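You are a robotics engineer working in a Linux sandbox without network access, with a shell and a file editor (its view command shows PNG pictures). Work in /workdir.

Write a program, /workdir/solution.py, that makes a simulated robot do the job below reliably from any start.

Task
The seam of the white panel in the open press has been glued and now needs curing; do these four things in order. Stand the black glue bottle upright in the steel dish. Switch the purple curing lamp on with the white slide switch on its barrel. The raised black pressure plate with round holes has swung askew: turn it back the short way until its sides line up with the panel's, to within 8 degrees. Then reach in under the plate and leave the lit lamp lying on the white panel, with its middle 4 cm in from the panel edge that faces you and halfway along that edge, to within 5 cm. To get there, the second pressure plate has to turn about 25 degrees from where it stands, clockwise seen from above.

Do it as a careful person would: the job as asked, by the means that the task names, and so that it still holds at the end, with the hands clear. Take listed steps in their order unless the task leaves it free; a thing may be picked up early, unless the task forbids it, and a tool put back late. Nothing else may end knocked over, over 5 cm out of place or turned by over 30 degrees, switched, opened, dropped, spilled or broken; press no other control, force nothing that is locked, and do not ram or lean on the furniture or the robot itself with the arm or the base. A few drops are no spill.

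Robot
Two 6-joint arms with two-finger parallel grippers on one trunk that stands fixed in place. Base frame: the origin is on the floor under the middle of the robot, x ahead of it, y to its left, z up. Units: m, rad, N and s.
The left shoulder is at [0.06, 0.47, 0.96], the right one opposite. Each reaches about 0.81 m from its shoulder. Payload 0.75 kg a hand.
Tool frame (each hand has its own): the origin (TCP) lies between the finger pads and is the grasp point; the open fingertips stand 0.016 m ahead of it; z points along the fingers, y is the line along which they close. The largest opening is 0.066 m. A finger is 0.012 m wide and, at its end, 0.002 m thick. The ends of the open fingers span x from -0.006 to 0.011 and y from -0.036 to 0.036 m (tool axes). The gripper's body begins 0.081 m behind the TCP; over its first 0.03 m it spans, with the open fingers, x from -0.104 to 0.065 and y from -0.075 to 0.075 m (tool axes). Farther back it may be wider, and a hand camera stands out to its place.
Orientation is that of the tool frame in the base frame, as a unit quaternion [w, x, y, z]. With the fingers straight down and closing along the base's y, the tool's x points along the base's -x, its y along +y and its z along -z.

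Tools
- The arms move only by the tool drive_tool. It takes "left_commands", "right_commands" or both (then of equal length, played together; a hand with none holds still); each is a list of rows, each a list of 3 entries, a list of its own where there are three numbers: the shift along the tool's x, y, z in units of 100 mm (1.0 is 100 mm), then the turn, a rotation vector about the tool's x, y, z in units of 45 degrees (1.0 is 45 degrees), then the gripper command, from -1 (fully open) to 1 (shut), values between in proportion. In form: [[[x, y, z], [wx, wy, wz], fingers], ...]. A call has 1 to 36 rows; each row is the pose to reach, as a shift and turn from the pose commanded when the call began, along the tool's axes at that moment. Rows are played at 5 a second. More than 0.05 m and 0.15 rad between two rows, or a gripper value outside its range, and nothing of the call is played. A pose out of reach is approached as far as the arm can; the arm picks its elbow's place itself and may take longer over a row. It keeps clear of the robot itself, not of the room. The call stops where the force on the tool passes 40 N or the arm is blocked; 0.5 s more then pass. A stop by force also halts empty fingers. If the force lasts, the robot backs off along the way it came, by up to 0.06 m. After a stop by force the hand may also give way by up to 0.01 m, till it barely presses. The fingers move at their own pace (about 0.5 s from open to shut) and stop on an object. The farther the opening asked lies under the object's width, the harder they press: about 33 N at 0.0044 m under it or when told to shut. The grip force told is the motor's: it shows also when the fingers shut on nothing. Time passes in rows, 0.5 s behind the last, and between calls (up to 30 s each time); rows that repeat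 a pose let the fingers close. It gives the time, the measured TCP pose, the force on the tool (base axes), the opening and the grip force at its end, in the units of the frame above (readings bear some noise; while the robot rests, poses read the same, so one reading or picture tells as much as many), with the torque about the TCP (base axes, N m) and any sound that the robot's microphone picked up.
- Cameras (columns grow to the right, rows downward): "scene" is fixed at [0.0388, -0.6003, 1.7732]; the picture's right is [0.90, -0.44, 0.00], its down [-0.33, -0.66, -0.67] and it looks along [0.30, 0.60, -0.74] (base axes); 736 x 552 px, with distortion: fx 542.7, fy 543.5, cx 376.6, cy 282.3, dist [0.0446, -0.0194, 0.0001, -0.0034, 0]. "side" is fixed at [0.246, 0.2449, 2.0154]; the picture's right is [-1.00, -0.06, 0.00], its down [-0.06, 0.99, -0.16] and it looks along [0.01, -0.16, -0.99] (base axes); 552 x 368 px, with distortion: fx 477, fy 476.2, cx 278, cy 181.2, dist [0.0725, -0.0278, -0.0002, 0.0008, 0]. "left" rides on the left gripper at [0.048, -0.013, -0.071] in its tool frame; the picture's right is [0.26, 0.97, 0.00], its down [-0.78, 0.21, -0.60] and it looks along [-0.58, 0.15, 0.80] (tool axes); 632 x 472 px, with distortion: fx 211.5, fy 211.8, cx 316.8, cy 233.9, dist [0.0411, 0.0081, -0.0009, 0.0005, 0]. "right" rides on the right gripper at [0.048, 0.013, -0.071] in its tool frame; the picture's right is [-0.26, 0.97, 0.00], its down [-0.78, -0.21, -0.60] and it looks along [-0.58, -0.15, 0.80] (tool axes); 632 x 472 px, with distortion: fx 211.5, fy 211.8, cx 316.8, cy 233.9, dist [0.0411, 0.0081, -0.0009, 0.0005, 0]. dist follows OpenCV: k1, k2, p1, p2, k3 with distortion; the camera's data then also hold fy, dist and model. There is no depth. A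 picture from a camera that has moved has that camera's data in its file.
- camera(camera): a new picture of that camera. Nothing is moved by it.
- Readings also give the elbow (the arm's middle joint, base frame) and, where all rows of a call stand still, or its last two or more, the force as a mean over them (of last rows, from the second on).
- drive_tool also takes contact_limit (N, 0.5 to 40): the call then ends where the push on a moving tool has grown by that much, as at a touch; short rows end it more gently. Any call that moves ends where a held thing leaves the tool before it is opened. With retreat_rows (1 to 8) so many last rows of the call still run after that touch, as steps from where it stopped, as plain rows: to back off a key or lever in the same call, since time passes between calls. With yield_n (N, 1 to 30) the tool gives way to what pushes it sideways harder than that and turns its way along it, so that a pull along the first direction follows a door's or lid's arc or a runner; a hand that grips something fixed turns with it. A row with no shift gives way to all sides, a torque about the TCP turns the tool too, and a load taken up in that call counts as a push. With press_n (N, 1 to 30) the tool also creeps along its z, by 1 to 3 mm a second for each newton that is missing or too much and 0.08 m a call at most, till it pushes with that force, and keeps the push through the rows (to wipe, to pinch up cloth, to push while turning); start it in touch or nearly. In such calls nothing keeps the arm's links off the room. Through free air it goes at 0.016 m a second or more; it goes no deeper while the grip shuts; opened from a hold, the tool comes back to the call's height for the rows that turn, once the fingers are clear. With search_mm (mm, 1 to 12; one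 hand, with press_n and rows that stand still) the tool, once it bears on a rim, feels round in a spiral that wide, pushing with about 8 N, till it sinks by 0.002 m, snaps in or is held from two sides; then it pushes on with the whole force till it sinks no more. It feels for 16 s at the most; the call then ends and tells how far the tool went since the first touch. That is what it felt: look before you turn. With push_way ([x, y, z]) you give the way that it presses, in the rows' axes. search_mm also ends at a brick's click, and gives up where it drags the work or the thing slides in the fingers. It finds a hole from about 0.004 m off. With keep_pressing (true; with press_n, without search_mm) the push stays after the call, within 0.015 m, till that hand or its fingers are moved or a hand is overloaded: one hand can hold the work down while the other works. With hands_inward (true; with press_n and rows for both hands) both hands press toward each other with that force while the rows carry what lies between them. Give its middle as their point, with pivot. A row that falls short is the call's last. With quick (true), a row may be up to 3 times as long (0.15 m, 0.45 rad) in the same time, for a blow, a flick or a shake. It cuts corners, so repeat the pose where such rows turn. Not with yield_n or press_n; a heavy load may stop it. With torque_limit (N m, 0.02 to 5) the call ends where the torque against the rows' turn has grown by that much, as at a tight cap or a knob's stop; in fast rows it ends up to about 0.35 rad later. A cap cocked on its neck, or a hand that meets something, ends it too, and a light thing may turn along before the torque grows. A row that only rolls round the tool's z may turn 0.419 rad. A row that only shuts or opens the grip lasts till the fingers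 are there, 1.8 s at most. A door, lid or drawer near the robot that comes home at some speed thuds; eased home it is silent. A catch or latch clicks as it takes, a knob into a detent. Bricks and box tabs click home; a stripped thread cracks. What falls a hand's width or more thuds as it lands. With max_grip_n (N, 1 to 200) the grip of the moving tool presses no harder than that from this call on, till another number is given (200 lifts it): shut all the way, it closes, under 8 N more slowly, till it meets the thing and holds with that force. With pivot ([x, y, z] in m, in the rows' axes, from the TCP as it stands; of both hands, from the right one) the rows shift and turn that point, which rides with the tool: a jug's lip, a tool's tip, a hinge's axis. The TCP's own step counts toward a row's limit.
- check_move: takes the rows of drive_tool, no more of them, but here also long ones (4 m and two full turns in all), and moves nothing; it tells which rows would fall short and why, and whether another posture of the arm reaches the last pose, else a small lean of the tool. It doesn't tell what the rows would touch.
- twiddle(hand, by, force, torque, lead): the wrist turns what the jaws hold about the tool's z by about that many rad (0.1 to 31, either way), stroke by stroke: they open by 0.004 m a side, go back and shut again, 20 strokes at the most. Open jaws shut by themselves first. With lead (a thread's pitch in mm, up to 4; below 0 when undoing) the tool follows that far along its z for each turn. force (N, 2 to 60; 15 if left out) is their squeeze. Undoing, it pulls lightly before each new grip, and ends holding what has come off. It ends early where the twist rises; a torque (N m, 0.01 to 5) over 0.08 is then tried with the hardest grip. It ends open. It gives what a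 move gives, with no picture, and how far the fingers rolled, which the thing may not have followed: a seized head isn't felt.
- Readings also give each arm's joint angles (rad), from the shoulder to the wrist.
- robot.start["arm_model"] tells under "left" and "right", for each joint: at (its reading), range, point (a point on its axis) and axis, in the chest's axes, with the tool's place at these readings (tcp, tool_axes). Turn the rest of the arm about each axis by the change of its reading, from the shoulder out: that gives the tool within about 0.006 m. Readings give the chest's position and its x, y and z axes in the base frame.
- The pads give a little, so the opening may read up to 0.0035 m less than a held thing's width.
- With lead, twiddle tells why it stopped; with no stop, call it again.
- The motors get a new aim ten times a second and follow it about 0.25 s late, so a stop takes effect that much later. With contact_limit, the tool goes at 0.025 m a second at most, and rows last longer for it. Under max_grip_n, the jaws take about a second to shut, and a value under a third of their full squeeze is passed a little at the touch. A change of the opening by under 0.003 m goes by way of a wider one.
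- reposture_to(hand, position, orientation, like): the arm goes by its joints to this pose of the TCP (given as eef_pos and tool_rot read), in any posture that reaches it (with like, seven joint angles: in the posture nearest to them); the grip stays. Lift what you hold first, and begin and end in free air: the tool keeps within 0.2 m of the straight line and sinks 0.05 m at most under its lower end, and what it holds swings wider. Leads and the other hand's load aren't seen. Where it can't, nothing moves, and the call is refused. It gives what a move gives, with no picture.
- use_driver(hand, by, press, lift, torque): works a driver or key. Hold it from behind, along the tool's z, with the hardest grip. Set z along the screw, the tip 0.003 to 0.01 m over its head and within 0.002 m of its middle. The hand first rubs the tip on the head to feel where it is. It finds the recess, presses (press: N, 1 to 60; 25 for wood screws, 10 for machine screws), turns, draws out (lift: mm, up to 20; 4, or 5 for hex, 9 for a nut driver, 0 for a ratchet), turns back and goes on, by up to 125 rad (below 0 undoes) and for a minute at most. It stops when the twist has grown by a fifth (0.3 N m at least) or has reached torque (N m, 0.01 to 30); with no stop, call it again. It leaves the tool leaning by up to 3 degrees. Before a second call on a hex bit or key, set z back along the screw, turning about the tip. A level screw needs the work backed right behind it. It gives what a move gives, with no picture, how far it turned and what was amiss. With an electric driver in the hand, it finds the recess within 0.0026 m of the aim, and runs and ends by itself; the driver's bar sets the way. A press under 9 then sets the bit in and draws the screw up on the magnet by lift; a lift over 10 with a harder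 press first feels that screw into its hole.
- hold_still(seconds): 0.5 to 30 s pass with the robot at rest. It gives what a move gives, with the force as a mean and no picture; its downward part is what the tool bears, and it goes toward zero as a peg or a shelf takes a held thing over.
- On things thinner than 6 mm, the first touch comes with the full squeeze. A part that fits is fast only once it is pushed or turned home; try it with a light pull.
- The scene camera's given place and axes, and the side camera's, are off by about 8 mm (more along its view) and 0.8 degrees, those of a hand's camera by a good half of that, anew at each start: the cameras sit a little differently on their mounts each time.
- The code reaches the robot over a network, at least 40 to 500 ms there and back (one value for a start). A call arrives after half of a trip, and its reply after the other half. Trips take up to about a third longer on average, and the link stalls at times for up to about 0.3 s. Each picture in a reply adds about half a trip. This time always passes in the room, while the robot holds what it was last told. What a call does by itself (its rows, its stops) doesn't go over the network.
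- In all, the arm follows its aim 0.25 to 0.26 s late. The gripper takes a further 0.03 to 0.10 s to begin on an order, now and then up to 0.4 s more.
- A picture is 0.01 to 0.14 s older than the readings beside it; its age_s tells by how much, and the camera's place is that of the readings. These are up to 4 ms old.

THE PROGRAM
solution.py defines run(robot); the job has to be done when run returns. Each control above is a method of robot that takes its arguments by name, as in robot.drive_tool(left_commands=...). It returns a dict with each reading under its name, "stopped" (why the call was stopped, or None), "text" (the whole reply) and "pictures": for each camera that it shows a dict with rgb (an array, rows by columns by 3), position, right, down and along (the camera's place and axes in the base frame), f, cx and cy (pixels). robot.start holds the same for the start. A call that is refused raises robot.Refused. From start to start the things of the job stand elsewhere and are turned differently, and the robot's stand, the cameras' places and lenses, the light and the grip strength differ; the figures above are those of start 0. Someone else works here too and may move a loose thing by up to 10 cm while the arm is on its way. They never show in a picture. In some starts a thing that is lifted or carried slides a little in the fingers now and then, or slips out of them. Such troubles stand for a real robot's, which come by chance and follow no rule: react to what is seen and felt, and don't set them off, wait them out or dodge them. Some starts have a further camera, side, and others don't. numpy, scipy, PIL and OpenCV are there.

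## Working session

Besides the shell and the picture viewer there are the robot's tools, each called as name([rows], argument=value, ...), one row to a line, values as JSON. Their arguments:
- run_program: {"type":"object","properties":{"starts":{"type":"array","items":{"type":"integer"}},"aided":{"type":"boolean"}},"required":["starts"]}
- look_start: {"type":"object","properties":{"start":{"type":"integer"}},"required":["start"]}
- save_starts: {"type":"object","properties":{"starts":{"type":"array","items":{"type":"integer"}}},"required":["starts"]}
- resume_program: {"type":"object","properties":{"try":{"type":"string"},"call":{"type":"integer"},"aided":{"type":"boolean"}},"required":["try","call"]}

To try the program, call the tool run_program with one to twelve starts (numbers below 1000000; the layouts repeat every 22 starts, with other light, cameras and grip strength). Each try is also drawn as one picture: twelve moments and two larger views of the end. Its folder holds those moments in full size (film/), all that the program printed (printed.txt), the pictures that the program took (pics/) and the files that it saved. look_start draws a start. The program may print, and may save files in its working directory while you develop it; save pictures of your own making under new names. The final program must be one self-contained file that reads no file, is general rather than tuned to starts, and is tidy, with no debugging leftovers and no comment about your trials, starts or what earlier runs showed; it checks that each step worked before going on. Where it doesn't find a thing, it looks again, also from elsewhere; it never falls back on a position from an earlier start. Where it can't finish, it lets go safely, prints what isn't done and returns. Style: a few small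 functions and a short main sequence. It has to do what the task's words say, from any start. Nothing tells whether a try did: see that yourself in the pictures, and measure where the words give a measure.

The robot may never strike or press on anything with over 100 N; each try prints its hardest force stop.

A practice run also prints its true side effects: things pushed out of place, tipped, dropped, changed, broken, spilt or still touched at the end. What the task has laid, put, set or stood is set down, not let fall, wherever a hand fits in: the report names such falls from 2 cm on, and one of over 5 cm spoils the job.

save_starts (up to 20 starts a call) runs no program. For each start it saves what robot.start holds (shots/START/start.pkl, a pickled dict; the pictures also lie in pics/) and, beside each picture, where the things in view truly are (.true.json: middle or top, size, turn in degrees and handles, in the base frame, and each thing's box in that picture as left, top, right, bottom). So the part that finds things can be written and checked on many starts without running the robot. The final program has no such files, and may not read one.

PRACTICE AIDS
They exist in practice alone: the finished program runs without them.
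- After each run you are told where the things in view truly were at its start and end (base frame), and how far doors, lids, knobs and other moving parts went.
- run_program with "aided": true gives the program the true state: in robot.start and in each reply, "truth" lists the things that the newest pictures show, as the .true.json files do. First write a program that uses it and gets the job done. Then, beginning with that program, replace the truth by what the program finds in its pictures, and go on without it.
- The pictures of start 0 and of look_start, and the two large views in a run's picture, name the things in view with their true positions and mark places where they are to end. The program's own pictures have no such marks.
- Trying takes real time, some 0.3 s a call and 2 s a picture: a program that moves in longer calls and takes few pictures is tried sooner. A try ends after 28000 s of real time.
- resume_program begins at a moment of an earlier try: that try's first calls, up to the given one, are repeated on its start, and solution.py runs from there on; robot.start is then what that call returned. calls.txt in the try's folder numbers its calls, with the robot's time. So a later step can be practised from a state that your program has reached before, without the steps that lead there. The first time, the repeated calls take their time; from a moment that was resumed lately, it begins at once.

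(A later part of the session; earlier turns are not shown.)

```bash
cd /workdir && cat dev/p5_arm.py dev/p6_find.py
```

```text
# ---------------------------------------------------------------- the arms

OPEN, AMPLE, WIDTHS = 0.066, 0.03, {BOTTLE: 0.045, LAMP: 0.024}
RANDOM, JOINT_SCALE = np.random.default_rng(0), np.array([0.25, 0.3, 0.25, 0.4, 0.3, 0.4])
FRICTION = np.array([0.002, 0.011, 0.007, 0.003, 0.004, 0.004])
ERROR_SPREAD = np.diag([0.03, 0.025, 0.025, 0.06, 0.03, 0.035, 0.014, 0.014]) ** 2
DRIFT_SPREAD = ERROR_SPREAD * [1, 1, 1, 1, 1, 1, 0, 0]
MOUNT_SPREAD = np.diag([0.004, 0.004, 0.008, 0.005, 0.005, 0.005]) ** 2
# In the order tried: the margin kept, the number of random waypoints, and how freely a held thing may sway.
ROUTE_TRIES = [(0.029, 0, 0.1), (0.029, 400, 0.1), (0.02, 600, 0.25), (0.02, 400, 1),
               (0.02, 400, np.inf), (0.014, 600, np.inf), (0.008, 1000, np.inf), (0.003, 1000, np.inf)]


class Setback(Exception):
    """A step did not go as planned and has to be looked at again."""


class NoWay(Setback):
    """No clear move was found; nothing has moved."""


def gap(points, scene):
    """Least distance from each set of points to a list of (body, pose)."""
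    flat = points.reshape(-1, 3)
    distances = [SOLID.get(body, body).distance(apply(inv(frame), flat), AMPLE) for body, frame in scene]
    return np.min(distances, 0).reshape(points.shape[:2]).min(1)


def seen_from(camera, scene):
    to_camera = inv(camera)
    return [(body, to_camera @ frame) for body, frame in scene]


def raised(frames, height):
    return pose(height * UP) @ frames


def backed(tools, distance):
    return tools @ pose((0, 0, -distance))


def shortest_way(nodes, passable):
    """Waypoints from the first node to the second: a chain of short passable legs, then straightened. None if none."""
    costs, checked = cdist(nodes / JOINT_SCALE, nodes / JOINT_SCALE) ** 2 + 0.02, set()
    for _ in range(150):
        after, way = dijkstra(costs, indices=1, return_predecessors=True)[1], [0]
        while after[way[-1]] >= 0:
            way.append(after[way[-1]])
        if way[-1] != 1:
            return None
        legs = set(zip(way, way[1:])) - checked
        blocked = [(a, b) for a, b in legs if not passable(nodes[a], nodes[b])]
        checked |= legs - set(blocked)
        for a, b in blocked:
            costs[a, b] = costs[b, a] = np.inf
        if not blocked:
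            result = [way.pop(0)]
            while way:
                shortcuts = (k for k in range(len(way) - 1, 0, -1) if passable(nodes[result[-1]], nodes[way[k]]))
                way = way[next(shortcuts, 0):]
                result.append(way.pop(0))
            return list(nodes[result])


class Arm:
    """One arm. Its poses are true ones in the press's frame; `places` maps each known body to its pose there.

    `errors` holds what the joint readings are off by, then how far the robot's base is from its assumed place.
    """

    def __init__(self, robot, name, places):
        self.robot, self.name, self.places, self.side = robot, name, places, 1 if name == "left" else -1
        self.errors, self.spread, self.calibrated = np.zeros(8), ERROR_SPREAD, False
        self.fingers, self.held, self.other, self.trail = OPEN, None, None, np.zeros((0, 6))
        self.read(robot.start)
        self.command, self.slack, self.friction = self.reading, np.zeros(6), FRICTION
        self.mount = self.calibrated_mount(View(robot.start["pictures"][name]))

    def read(self, reply):
        """Take over a reply's readings: the six joints that move, in the left arm's sense, the opening and the load."""
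        mirror = -self.side
        self.reading = np.delete(reply[self.name + "_joint angles"], 2) * [mirror, 1, 1, mirror, 1, mirror]
        self.opening, self.load = reply[self.name + "_opening"], reply[self.name + "_contact_force"][2]

    def base(self, errors):
        return flat_pose(*errors[6:8]) @ self.places[STAND]

    @property
    def shoulder(self):
        return self.base(self.errors) @ pose(SHOULDER * [1, self.side, 1])

    @property
    def joints(self):
        return self.reading + self.errors[:6]

    def tool(self, joints=None):
        return self.shoulder @ links(self.joints if joints is None else joints)[2]

    def reach(self, tools):
        return solve(inv(self.shoulder) @ tools)

    def bodies(self):
        """The arm's bodies and the held thing with their poses, the two fingers first."""
        upper, fore, tool = self.shoulder @ np.array(links(self.joints))
        on_tool = hand_parts(self.opening) + ([self.held] if self.held else [])
        return [(body, tool @ frame) for body, frame in on_tool] + [(FOREARM, fore), (UPPER_ARM, upper)]

    def calibrated_mount(self, view):
        """The hand camera's pose on the tool, corrected by where it shows the fingers."""
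        stated, fingers = inv(self.tool()) @ self.places[STAND] @ view.pose, hand_parts(self.opening)[:2]

        def layout(x):
            return seen_from(stated @ small_pose(x), fingers)

        return stated @ small_pose(search_fit(view, layout, 2, np.zeros(6), MOUNT_SPREAD)[0])

    def look(self):
        """Take a picture, and correct the arm's errors by where it shows the press and the robot's stand."""
        view = View(self.robot.camera(camera=self.name)["pictures"][self.name])
        near = seen_from(self.mount, hand_parts(self.opening)[:2] + ([self.held] if self.held else []))
        rest = [item for item in self.places.items() if item[0] not in (PRESS, STAND, PLATE)] + self.other.bodies()

        def layout(x):
            camera = self.base(x) @ pose(SHOULDER * [1, self.side, 1]) @ links(self.reading + x[:6])[2] @ self.mount
            fixed = [(PRESS, np.eye(4)), (STAND, self.base(x)), (PLATE, self.places[PLATE] @ spin(2, x[8]))]
            return seen_from(camera, fixed + rest) + near

        prior = np.r_[self.errors, 0]
        best = search_fit(view, layout, 3, prior, block_diag(self.spread, 0.03 ** 2), 60 if self.calibrated else 200)
        if best[3] < 0.65:
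            bolder = search_fit(view, layout, 3, prior, block_diag(self.spread + 0.3 * DRIFT_SPREAD, 0.06 ** 2))
            best = bolder if bolder[3] > max(best[3] + 0.1, 0.58) else best
        x, spread, found, share = best
        before = self.tool()
        if found > 30 and share > 0.52 if self.calibrated else found > 80 and share > 0.58:
            self.errors, self.spread, self.calibrated = x[:8], spread[:8, :8] + 0.002 * DRIFT_SPREAD, True
        view.pose, view.hiders = self.tool() @ self.mount, self.bodies()[:2] + self.other.bodies()
        debug("look", self, view, before, found, share)
        return view

    def clearance(self, joints, opening=None, held=None, touching=(), floor=None):
        """Free space around the arm in each posture; being near a joint's limit counts as being near a body.

        Fingers and the held thing may meet the bodies in `touching`, and a support at height `floor`.
        """
        frames, held = np.array(links(joints)), held or self.held
        wrist_out = np.linalg.norm(frames[2, :, :2, 3] - HAND * frames[2, :, :2, 2], axis=1)
        result = np.minimum(0.1 * np.minimum(joints - LOWEST, HIGHEST - joints).min(1), wrist_out - 0.1)
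        result = np.where(result > 0, result, -1.0)
        grasping = hand_parts(self.opening if opening is None else opening)[:2] + ([held] if held else [])
        tips = np.vstack([apply(frame, body.skin) for body, frame in grasping])
        scene = [item for item in self.places.items() if not held or item[0] is not held[0]] + self.other.bodies()
        untouched, valid = [item for item in scene if item[0] not in touching], np.flatnonzero(result > 0)
        for some in (valid[first:first + 200] for first in range(0, len(valid), 200)):
            upper, fore, tool = self.shoulder @ frames[:, some]
            soft = apply(tool, tips)
            if held:
                result[some] = np.minimum(result[some], (tool @ held[1])[:, 0, 3] - TABLE_EDGE - 0.005)
            if floor is not None:
                soft[..., 2][(soft[..., 2] > floor - 0.008) & (soft[..., 2] < floor + AMPLE)] = floor + AMPLE
            hard = np.hstack([apply(tool, PALM.skin), apply(tool, LENS.skin),
                              apply(fore, FOREARM.skin), apply(upper, UPPER_ARM.skin)])
            result[some] = np.min([result[some], gap(hard, scene), gap(soft, untouched)], 0)
        return result

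    def room(self, *tools, **contact):
        """The least clearance over several arrays of tool poses that are passed in turn."""
        joints = self.reach(np.array(tools))
        steady = (abs(np.diff(joints, axis=0)) < 0.8).all((0, 2))
        return np.where(steady, np.min([self.clearance(some, **contact) for some in joints], 0), -1.0)

    def drive(self, commands):
        """Play commanded postures as rows."""
        steps = inv(links(self.command)[2]) @ links(np.array(commands))[2]
        grip = 1 - 2 * self.fingers / OPEN
        rows = [[(10 * six[:3]).tolist(), (six[3:] * 4 / np.pi).tolist(), grip] for six in map(pose_vector, steps)]
        try:
            reply = self.robot.drive_tool(**{self.name + "_commands": rows})
        except self.robot.Refused as refusal:
            raise Setback(f"a move of the {self.name} arm was refused: {refusal}")
        self.read(reply)
        self.other.read(reply)
        self.command = commands[-1]
        if reply["stopped"]:
            self.command, self.slack = self.reading, np.zeros(6)
            raise Setback(f"the {self.name} arm was stopped: {reply['stopped']}")

    def follow(self, path, pace):
        """Move through postures, each joint's command leading by the friction that holds it back."""
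        lead, commands = self.command - self.joints - self.friction * self.slack, [self.command]
        for before, after in zip([self.joints, *path], path):
            self.slack = np.clip(self.slack + (after - before) / 0.001, -1, 1)
            commands.append(after + lead + self.friction * self.slack)
        tools = links(np.array(commands))[2]
        turns = Rotation.from_matrix(np.swapaxes(tools[:-1, :3, :3], 1, 2) @ tools[1:, :3, :3]).magnitude()
        shifts = np.linalg.norm(np.diff(tools[:, :3, 3], axis=0), axis=1)
        lengths = np.max([shifts, 0.3 * turns, 0.3 * abs(np.diff(commands, axis=0)).max(1)], 0)
        self.spread = self.spread + 0.02 * min(lengths.sum(), 1) * DRIFT_SPREAD
        along = np.r_[0, np.cumsum(lengths / pace)]
        marks = np.linspace(0, along[-1], int(along[-1]) + 2)[1:]
        rows = np.transpose([np.interp(marks, along, joint) for joint in np.transpose(commands)])
        for first in range(0, len(rows), 24):
            self.drive(rows[first:first + 24])

    def glide(self, tool, pace=0.012):
        """Move the tool along a straight line."""
        start = self.tool()
        shift, turn = np.split(pose_vector(inv(start) @ tool), 2)
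        path = self.reach(np.array([start @ pose(shift * part, turn * part) for part in np.linspace(0.1, 1, 10)]))
        if not (abs(np.diff(np.vstack([self.joints, path]), axis=0)) < 0.3).all():
            raise Setback(f"the {self.name} arm cannot follow a straight line there")
        self.follow(path, pace)

    def miss(self, tool):
        """How far the tool is from a pose, a turn counting by its effect a hand's length away."""
        return np.linalg.norm(pose_vector(inv(self.tool()) @ tool) * [1, 1, 1, 0.1, 0.1, 0.1])

    def settle(self, tool, tolerance=0.002):
        """Glide to a pose in free air and work off what is left of the way, learning the joints' friction."""
        for count in range(5):
            if self.miss(tool) < tolerance:
                break
            slack, start = self.slack, self.joints
            self.glide(tool)
            turned_back = (slack * self.slack < -0.9) & ((self.joints - start) * self.slack > 0.001)
            short = (self.reach(tool) - self.joints) * self.slack
            self.friction = np.clip(self.friction + 0.35 * turned_back * short, 0.3 * FRICTION, 1.6 * FRICTION)
        debug("settle", self, tool, count)

    def press_down(self, tool, force, beyond):
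        """Creep down through a pose until the tool stalls and bears a force beyond the joints' friction.

        Gives the last command before the touch, or None if there was no touch.
        """
        friction, free, stalls = 6.0, self.command, 0
        while (height := (self.tool() - tool)[2, 3]) > -beyond:
            self.glide(raised(tool, height - 0.004))
            if height - (self.tool() - tool)[2, 3] > 0.002 and self.load < friction + force:
                friction, free, stalls = np.clip(self.load, 4, 9), self.command, 0
            else:
                stalls += 1
            if stalls and self.load > friction + force or stalls > 7:
                debug("down", self, tool[:3, 3], self.load / 1000)
                return free

    def inch(self, way, distance):
        """Work along a straight line in short steps, against whatever holds the tool back."""
        start = self.tool()
        for _ in range(8):
            covered = (self.tool() - start)[:3, 3] @ way
            if covered < distance - 0.001:
                self.glide(pose(way * min(covered + 0.005, distance)) @ start)

    def grip(self, opening):
        if opening != self.fingers:
            self.fingers = opening
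            self.drive([self.command] * 4)

    def has_hold_of(self, body):
        return abs(self.opening - WIDTHS[body]) < 0.009

    def waypoints(self, start, goal, count):
        """Random postures between two others: half scattered in the joints, half in the tool's place and heading."""
        def between(step, scatter, groups):
            shares = RANDOM.uniform(-0.3, 1.3, (count, 3)).clip(0, 1)[:, groups]
            return shares * step + RANDOM.normal(size=shares.shape) * scatter * RANDOM.uniform(0.1, 1.5, (count, 1))

        first, last = self.tool(start), self.tool(goal)
        step = np.r_[(last - first)[:3, 3], pose_vector(last @ inv(first))[3:]]
        steps = between(step, [0.05, 0.06, 0.03, 0.08, 0.08, 0.4], [0, 0, 1, 2, 2, 2])
        tools = np.tile(first, (count, 1, 1))
        tools[:, :3, :3] = Rotation.from_rotvec(steps[:, 3:]).as_matrix() @ first[:3, :3]
        tools[:, :3, 3] += steps[:, :3]
        return RANDOM.permutation(np.vstack([self.reach(tools), start + between(goal - start, JOINT_SCALE, [0] * 6)]))

    def route(self, start, goal, tries=ROUTE_TRIES, **contact):
        """Postures along a clear way between two others, as roomy as can be found, a held thing kept level and low."""
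        ends, held = np.array([start, goal]), contact.get("held") or self.held
        if np.isnan(ends).any():
            raise NoWay(f"out of the {self.name} arm's reach")
        end_tools, end_room = self.tool(ends), self.clearance(ends, **contact)[:, None]

        def clear(joints, margin, sway):
            tools = self.tool(joints)
            away = np.nan_to_num(np.linalg.norm(tools[:, :3, 3] - end_tools[:, None, :3, 3], axis=2))
            needed = np.minimum(margin, (np.maximum(end_room, -0.03) - 0.003 + 5 * margin * away).min(0))
            result = self.clearance(joints, **contact) > needed
            if held:
                result &= tools[:, 2, 3] < end_tools[:, 2, 3].max() + 0.1 + 0.1 * sway
                least = (end_tools @ held[1])[:, 2, 2].min() - (sway if held[0] is LAMP else 0.06)
                result &= (tools @ held[1])[:, 2, 2] > least
            return result

        def line(a, b, margin):
            return np.linspace(a, b, int(abs((b - a) / JOINT_SCALE).max() / max(margin, 0.008) / 8) + 3)

        for margin, count, sway in tries:
            nodes = np.vstack([self.trail, self.waypoints(start, goal, count)]) if count else ends[:0]
            nodes = np.vstack([ends, nodes[clear(nodes, margin, sway)][:500] if count else nodes])
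            way = shortest_way(nodes, lambda a, b: clear(line(a, b, margin)[1:-1], margin, sway).all())
            if way:
                debug("route", self, margin, way)
                self.trail = np.vstack(way + [self.trail])[:60]
                return np.vstack([line(a, b, 0.01) for a, b in zip(way, way[1:])])
        raise NoWay(f"no free way for the {self.name} arm")

    def go(self, goal, share=1.0, **contact):
        """Move toward a posture by a clear way, slowly where it is narrow."""
        way = self.route(self.joints, goal, **contact)
        way = way[:int(share * len(way))]
        self.follow(way, np.maximum(0.7 * self.clearance(way, **contact), 0.009))

    def park(self):
        """Draw the arm back from the press."""
        home = HOME * [self.side, 1, 1, 1, 1, 1]
        if abs(self.joints - home).max() > 0.15:
            self.go(home)


# ---------------------------------------------------------------- finding things

PLATE_ASKEW, CONVINCING = np.radians(25), 28


def choices(*values):
    """Every combination of the values, one array for each list."""
    return np.array(list(itertools.product(*values)), float).T


def fit_press(view, hiders, skew):
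    """Search a picture for the press: quality of the fit, pose in the base frame, turn of the plate.

    `skew` is the angle by which the camera's stated axes are likely to be off.
    """
    still = seen_from(view.pose, [item for item in hiders if item[0] is not LENS])
    spread = np.diag([0.025, 0.025, 0.015, 0.04, 0.006, 0.006, 0.009, skew, skew, skew]) ** 2

    def layout(x):
        base = small_pose(x[4:]) @ inv(view.pose)
        press = base @ flat_pose(x[0], x[1], 0, x[2])
        return [(PRESS, press), (PLATE, press @ spin(2, x[3])), (STAND, base)] + still

    tried, fits = [], []
    for ahead, left in choices(np.arange(0.45, 0.72, 0.065), np.arange(-0.33, 0.3, 0.065)).T:
        anchor = np.r_[ahead, left, 0, PLATE_ASKEW, np.zeros(6)]
        step, score = rough_fit(Match(view, layout, 2, anchor), spread, 8)
        tried.append((score, anchor + step))
    for _, x in sorted(tried, key=lambda item: -item[0])[:4]:
        prior = np.r_[x[:2], 0, PLATE_ASKEW, np.zeros(6)]
        x, left_open, _, _ = fine_fit(view, layout, 2, x, prior, spread, (10, 8, 6, 4))
        x += rough_fit(Match(view, layout, 3, x), left_open)[0]
        x, _, found, share = fine_fit(view, layout, 3, x, prior, spread)
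        fits.append((found * (share - 0.4), flat_pose(x[0], x[1], 0, x[2]), x[3]))
    return max(fits, key=lambda fit: fit[0])


def locate(view, body, frame, leeway, scene, inner=np.eye(4)):
    """Fit a body that sits at `inner` in a frame whose likely error along and about its axes is `leeway`.

    Gives the body's pose and the evidence for it: outline points on edges less those that miss.
    """
    start, others = inv(view.pose) @ frame, seen_from(view.pose, scene)

    def layout(x):
        return [(body, start @ small_pose(x) @ inner)] + others

    x, _, found, share = search_fit(view, layout, 1, np.zeros(6), np.diag(leeway) ** 2, 25)
    return frame @ small_pose(x) @ inner, found * (2 - 1 / max(share, 0.1))


def shades(view, image, body, frame, scene):
    """The median of an image over each part of a body in a view; NaN for the parts it does not show."""
    scene = seen_from(view.pose, [(body, frame)] + scene)
    pixels = view.pixels(apply(scene[0][1], body.skin))
    corners = np.clip([pixels.min(0), pixels.max(0)], 0, np.subtract(view.size, 1))
    pixels = np.random.default_rng(0).uniform(*corners, (2000, 2))
    label, values = first_hits(scene, view.rays(pixels))[2], sample(image, pixels[None])[0]
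    by_part = [values[label == part] for part in range(len(body.parts))]
    return [np.median(some) if len(some) > 8 else np.nan for some in by_part]


def flat_poses(xs, ys, height, yaws):
    x, y, yaw = choices(xs, ys, yaws)
    frames = spin(2, yaw)
    frames[:, :3, 3] = np.c_[x, y, np.full(len(x), height)]
    return frames


def headings(count):
    return np.arange(count) * 2 * np.pi / count


def table_lattice(pitch, turns):
    """Poses all over the free part of the table."""
    frames = flat_poses(np.arange(-0.27, 0.12, pitch), np.arange(-0.4, 0.44, pitch), TABLE_Z, headings(turns))
    return frames[PRESS.distance(frames[:, :3, 3] + 0.04 * UP, AMPLE) > 0.01]


def levelled(frame, height):
    return flat_pose(frame[0, 3], frame[1, 3], height, yaw_of(frame))


def find_dish(view, scene, last, _):
    """The dish's pose from a vote of fine edges along its rim and floor circles, or None."""
    x, y = np.mgrid[-0.36:0.2:0.002, -0.48:0.52:0.002]
    ring = np.add.outer(np.arange(-44, 45), 1j * np.arange(-44, 45)) * 0.002
    detail, votes, shown = view.grey - cv2.GaussianBlur(view.grey, (0, 0), 3), 0, 0
    for radius, height in ((0.073, DISH_RIM), (0.063, DISH_FLOOR)):
        points = apply(inv(view.pose), np.dstack([x, y, np.full(x.shape, TABLE_Z + height)]))
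        coarse = points[2::4, 2::4]
        free = first_hits(seen_from(view.pose, scene), coarse.reshape(-1, 3))[0].reshape(coarse.shape[:2]) > 1
        free = cv2.resize(cv2.erode(np.float32(free & view.shows(view.pixels(coarse))), None), x.shape[::-1])
        top = sample(detail, view.pixels(points))
        slope = (cv2.Sobel(top, -1, 0, 1) + 1j * cv2.Sobel(top, -1, 1, 0)) / 8
        weight = np.exp(-((abs(ring) - radius) / 0.002) ** 2)
        weight /= weight.sum()
        edges = free * slope ** 2 / (abs(slope) ** 2 + 1e-4)
        votes += fftconvolve(edges, weight * np.exp(-2j * np.angle(ring)), "same").real
        shown += fftconvolve(free, weight / 2, "same")
    votes *= ((x > -0.28) & (abs(y - 0.01) < 0.43)) / np.sqrt(np.maximum(shown, 0.2))
    best = np.argmax(votes)
    frame = flat_pose(x.flat[best], y.flat[best], TABLE_Z)
    debug("dish", votes.flat[best], frame[:2, 3], shown.flat[best])
    return frame if votes.flat[best] > (0.56 if as_before(frame, last) else 0.68) else None


def as_before(frame, last, within=0.015):
    return last is not None and np.linalg.norm((frame - last)[:3, 3]) < within


def tipped(x, z, slope):
    """The pose of a bottle that rests on its foot's edge at (x, 0, z), its axis rising along x at a slope."""
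    return pose((x, 0, z), (0, np.pi / 2 - slope, 0)) @ pose((-0.023, 0, 0))


def bottle_searches(scene):
    """Lattices of spots with the way the bottle may rest at them: standing or lying, in the dish or on the table."""
    standing, fallen = [(table_lattice(0.04, 1), np.eye(4))], [(table_lattice(0.04, 12), tipped(-0.06, 0, 0))]
    if DISH in dict(scene):
        spots = dict(scene)[DISH] @ spin(2, headings(16))
        standing.append((spots[::4], pose((0.02, 0, DISH_FLOOR))))
        leaning = (-0.06, 0), (-0.035, 0.22), (-0.005, 0.38), (0.022, 0.56), (0.04, 0.78)
        fallen += [(spots, tipped(x, DISH_FLOOR, slope)) for x, slope in leaning]
    return standing, fallen


def bottle_guesses(view, scene, searches):
    """The poses from some lattices at which the bottle's outline best lies on the picture's edges."""
    def nudge(x):
        return flat_pose(x[0], x[1], 0, x[2])

    others, tried = seen_from(view.pose, scene), []
    for frames, inner in searches:
        middles = apply(inv(view.pose) @ frames @ inner, 0.06 * UP)[:, 0]
        for frame in frames[view.shows(view.pixels(middles), -20) & (first_hits(others, middles)[0] > 0.9)]:
            start = inv(view.pose) @ frame
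            match = Match(view, lambda x: [(BOTTLE, start @ nudge(x) @ inner)] + others, 1, np.zeros(3))
            step, score = rough_fit(match, np.diag([0.018, 0.018, 0.12]) ** 2, 4)
            tried.append((score / (min(len(match.pixels), 200) + 30), frame @ nudge(step) @ inner))
    return [frame for _, frame in sorted(tried, key=lambda item: -item[0])[:7]]


def unspun(bottle):
    """A bottle's pose without its turn about its own axis."""
    foot, axis = bottle[:3, 3], bottle[:3, 2]
    if axis[2] > 0.97:
        return pose(foot)
    return flat_pose(*foot, np.arctan2(axis[1], axis[0])) @ spin(1, np.arccos(axis[2]))


def find_bottle(view, scene, last, widely):
    """The bottle's pose, near where it last was or else anywhere on the table, or None."""
    def best_of(guesses):
        fits = [(None, CONVINCING)]
        for guess in guesses:
            centre, leeway = pose(apply(guess, 0.06 * UP)[0]), (0.007, 0.007, 0.003, 0.02, 0.02, 0.02)
            if guess[2, 2] < 0.97:
                leeway = (0.007, 0.007, 0.004, 0.06, 0.06, 0.09)
            frame, evidence = locate(view, BOTTLE, centre, leeway, scene, inv(centre) @ guess)
            foot, _, shoulder, _, cap = shades(view, view.grey, BOTTLE, frame, scene)
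            if shoulder < 0.65 and (foot < 0.72 if np.isnan(cap) else cap > shoulder + 0.12):
                fits.append((unspun(frame), evidence + 8 * as_before(frame, last)))
        debug("bottle", len(guesses), sorted(round(fit[1]) for fit in fits[1:])[::-1])
        return max(fits, key=lambda fit: fit[1])[0]

    found = None if last is None else best_of([last])
    for searches in bottle_searches(scene) if widely else []:
        if found is None:
            found = best_of(bottle_guesses(view, scene, searches))
    return found


def purple_share(view, frames):
    """How much of the lamp's barrel would show purple at each pose, less the purple beyond its ends."""
    along = np.r_[np.linspace(-0.07, 0.035, 12), -0.095, 0.06]
    points = apply(inv(view.pose) @ frames, np.c_[along, 0 * along, 0 * along + 0.013])
    return sample(view.purple, view.pixels(points)) @ np.r_[np.full(12, 1 / 12), -0.15, -0.15]


def switch_slide(view, lamp, scene):
    """How far the switch is slid, from 0 to 1, by where white shows on the purple barrel; NaN if it is hidden."""
    ends = [seen_from(view.pose, [(SWITCH, lamp @ flat_pose(SWITCH_OFF + slide, 0)), (LAMP, lamp)] + scene)
            for slide in (0, SWITCH_TRAVEL)]
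    corners = view.pixels(np.vstack([apply(end[0][1], SWITCH.skin) for end in ends]))
    pixels = np.random.default_rng(0).uniform(corners.min(0), corners.max(0), (1500, 2))
    off, on = (first_hits(end, view.rays(pixels))[2] for end in ends)
    telling = (np.minimum(off, on) == 0) & (np.maximum(off, on) == 100) & view.shows(pixels)
    if telling.mean() * np.ptp(corners, axis=0).prod() < 100:
        return np.nan
    return ((sample(view.purple, pixels[None])[0] < 0.5) == (on == 0))[telling].mean()


def lamp_roll(view, lamp, scene):
    """The quarter turns about its length that bring the lamp's switch to the top; None if the view does not tell.

    A top face without the switch is either the side with the bright lettering or the one with the dark vents.
    """
    face = choices(np.arange(-0.04, 0.023, 0.001), np.arange(-0.003, 0.004, 0.001), [0.026]).T
    marked, plain, switch = face[:, 0] < -0.02, abs(face[:, 0] + 0.007) < 0.006, face[:, 0] > 0
    points = apply(inv(view.pose) @ lamp, face)
    pixels = view.pixels(points)
    purple, grey = (sample(image, pixels[None])[0] for image in (view.purple, view.grey))
    shown = view.shows(pixels) & (first_hits(seen_from(view.pose, scene), points)[0] > 0.98)
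    if not shown.all() or purple.mean() < 0.2:
        return None
    return 0 if purple[switch].mean() < 0.85 else np.sign(grey[marked].mean() - grey[plain].mean())


def find_lamp(view, scene, last, widely):
    """The lamp's pose, near where it last was or else anywhere on the table or the panel, or None."""
    def best_of(guesses):
        fits = []
        for guess in guesses:
            for end in (np.eye(4), flat_pose(-0.0365, 0, 0, np.pi)):
                frame, evidence = locate(view, LAMP, guess @ end, (0.008, 0.008, 0.004, 0.015, 0.015, 0.08), scene)
                if shades(view, view.purple, LAMP, frame, scene)[0] > 0.5:
                    fits.append((levelled(frame, frame[2, 3]), evidence + 16 * as_before(frame, last)))
        debug("lamp", sorted(round(fit[1]) for fit in fits)[::-1])
        frame, evidence = max(fits, key=lambda fit: fit[1], default=(None, 0))
        rivals = [rival + 12 for other, rival in fits if other[:3, 0] @ frame[:3, 0] < 0]
        return frame if evidence > max(rivals + [CONVINCING]) else None

    found = None if last is None else best_of([levelled(last, PANEL_Z if last[2, 3] > 0.9 else TABLE_Z)])
    across = np.arange(-0.14, 0.14, 0.012)
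    for frames in (table_lattice(0.012, 30), flat_poses(across, across, PANEL_Z, headings(30))) if widely else []:
        if found is None:
            shares = np.concatenate([purple_share(view, some) for some in np.array_split(frames, 4)])
            found = best_of([frames[index] for index in np.argsort(-shares)[:4] if shares[index] > 0.4])
    return found


def find_plate(view, scene, last, _):
    """The pressure plate's pose, or None."""
    frame, evidence = locate(view, PLATE, last, (0.0015, 0.0015, 0.0015, 0.003, 0.003, 0.12), scene)
    debug("plate", evidence, frame)
    return spin(2, yaw_of(frame)) if evidence > 40 else None
```

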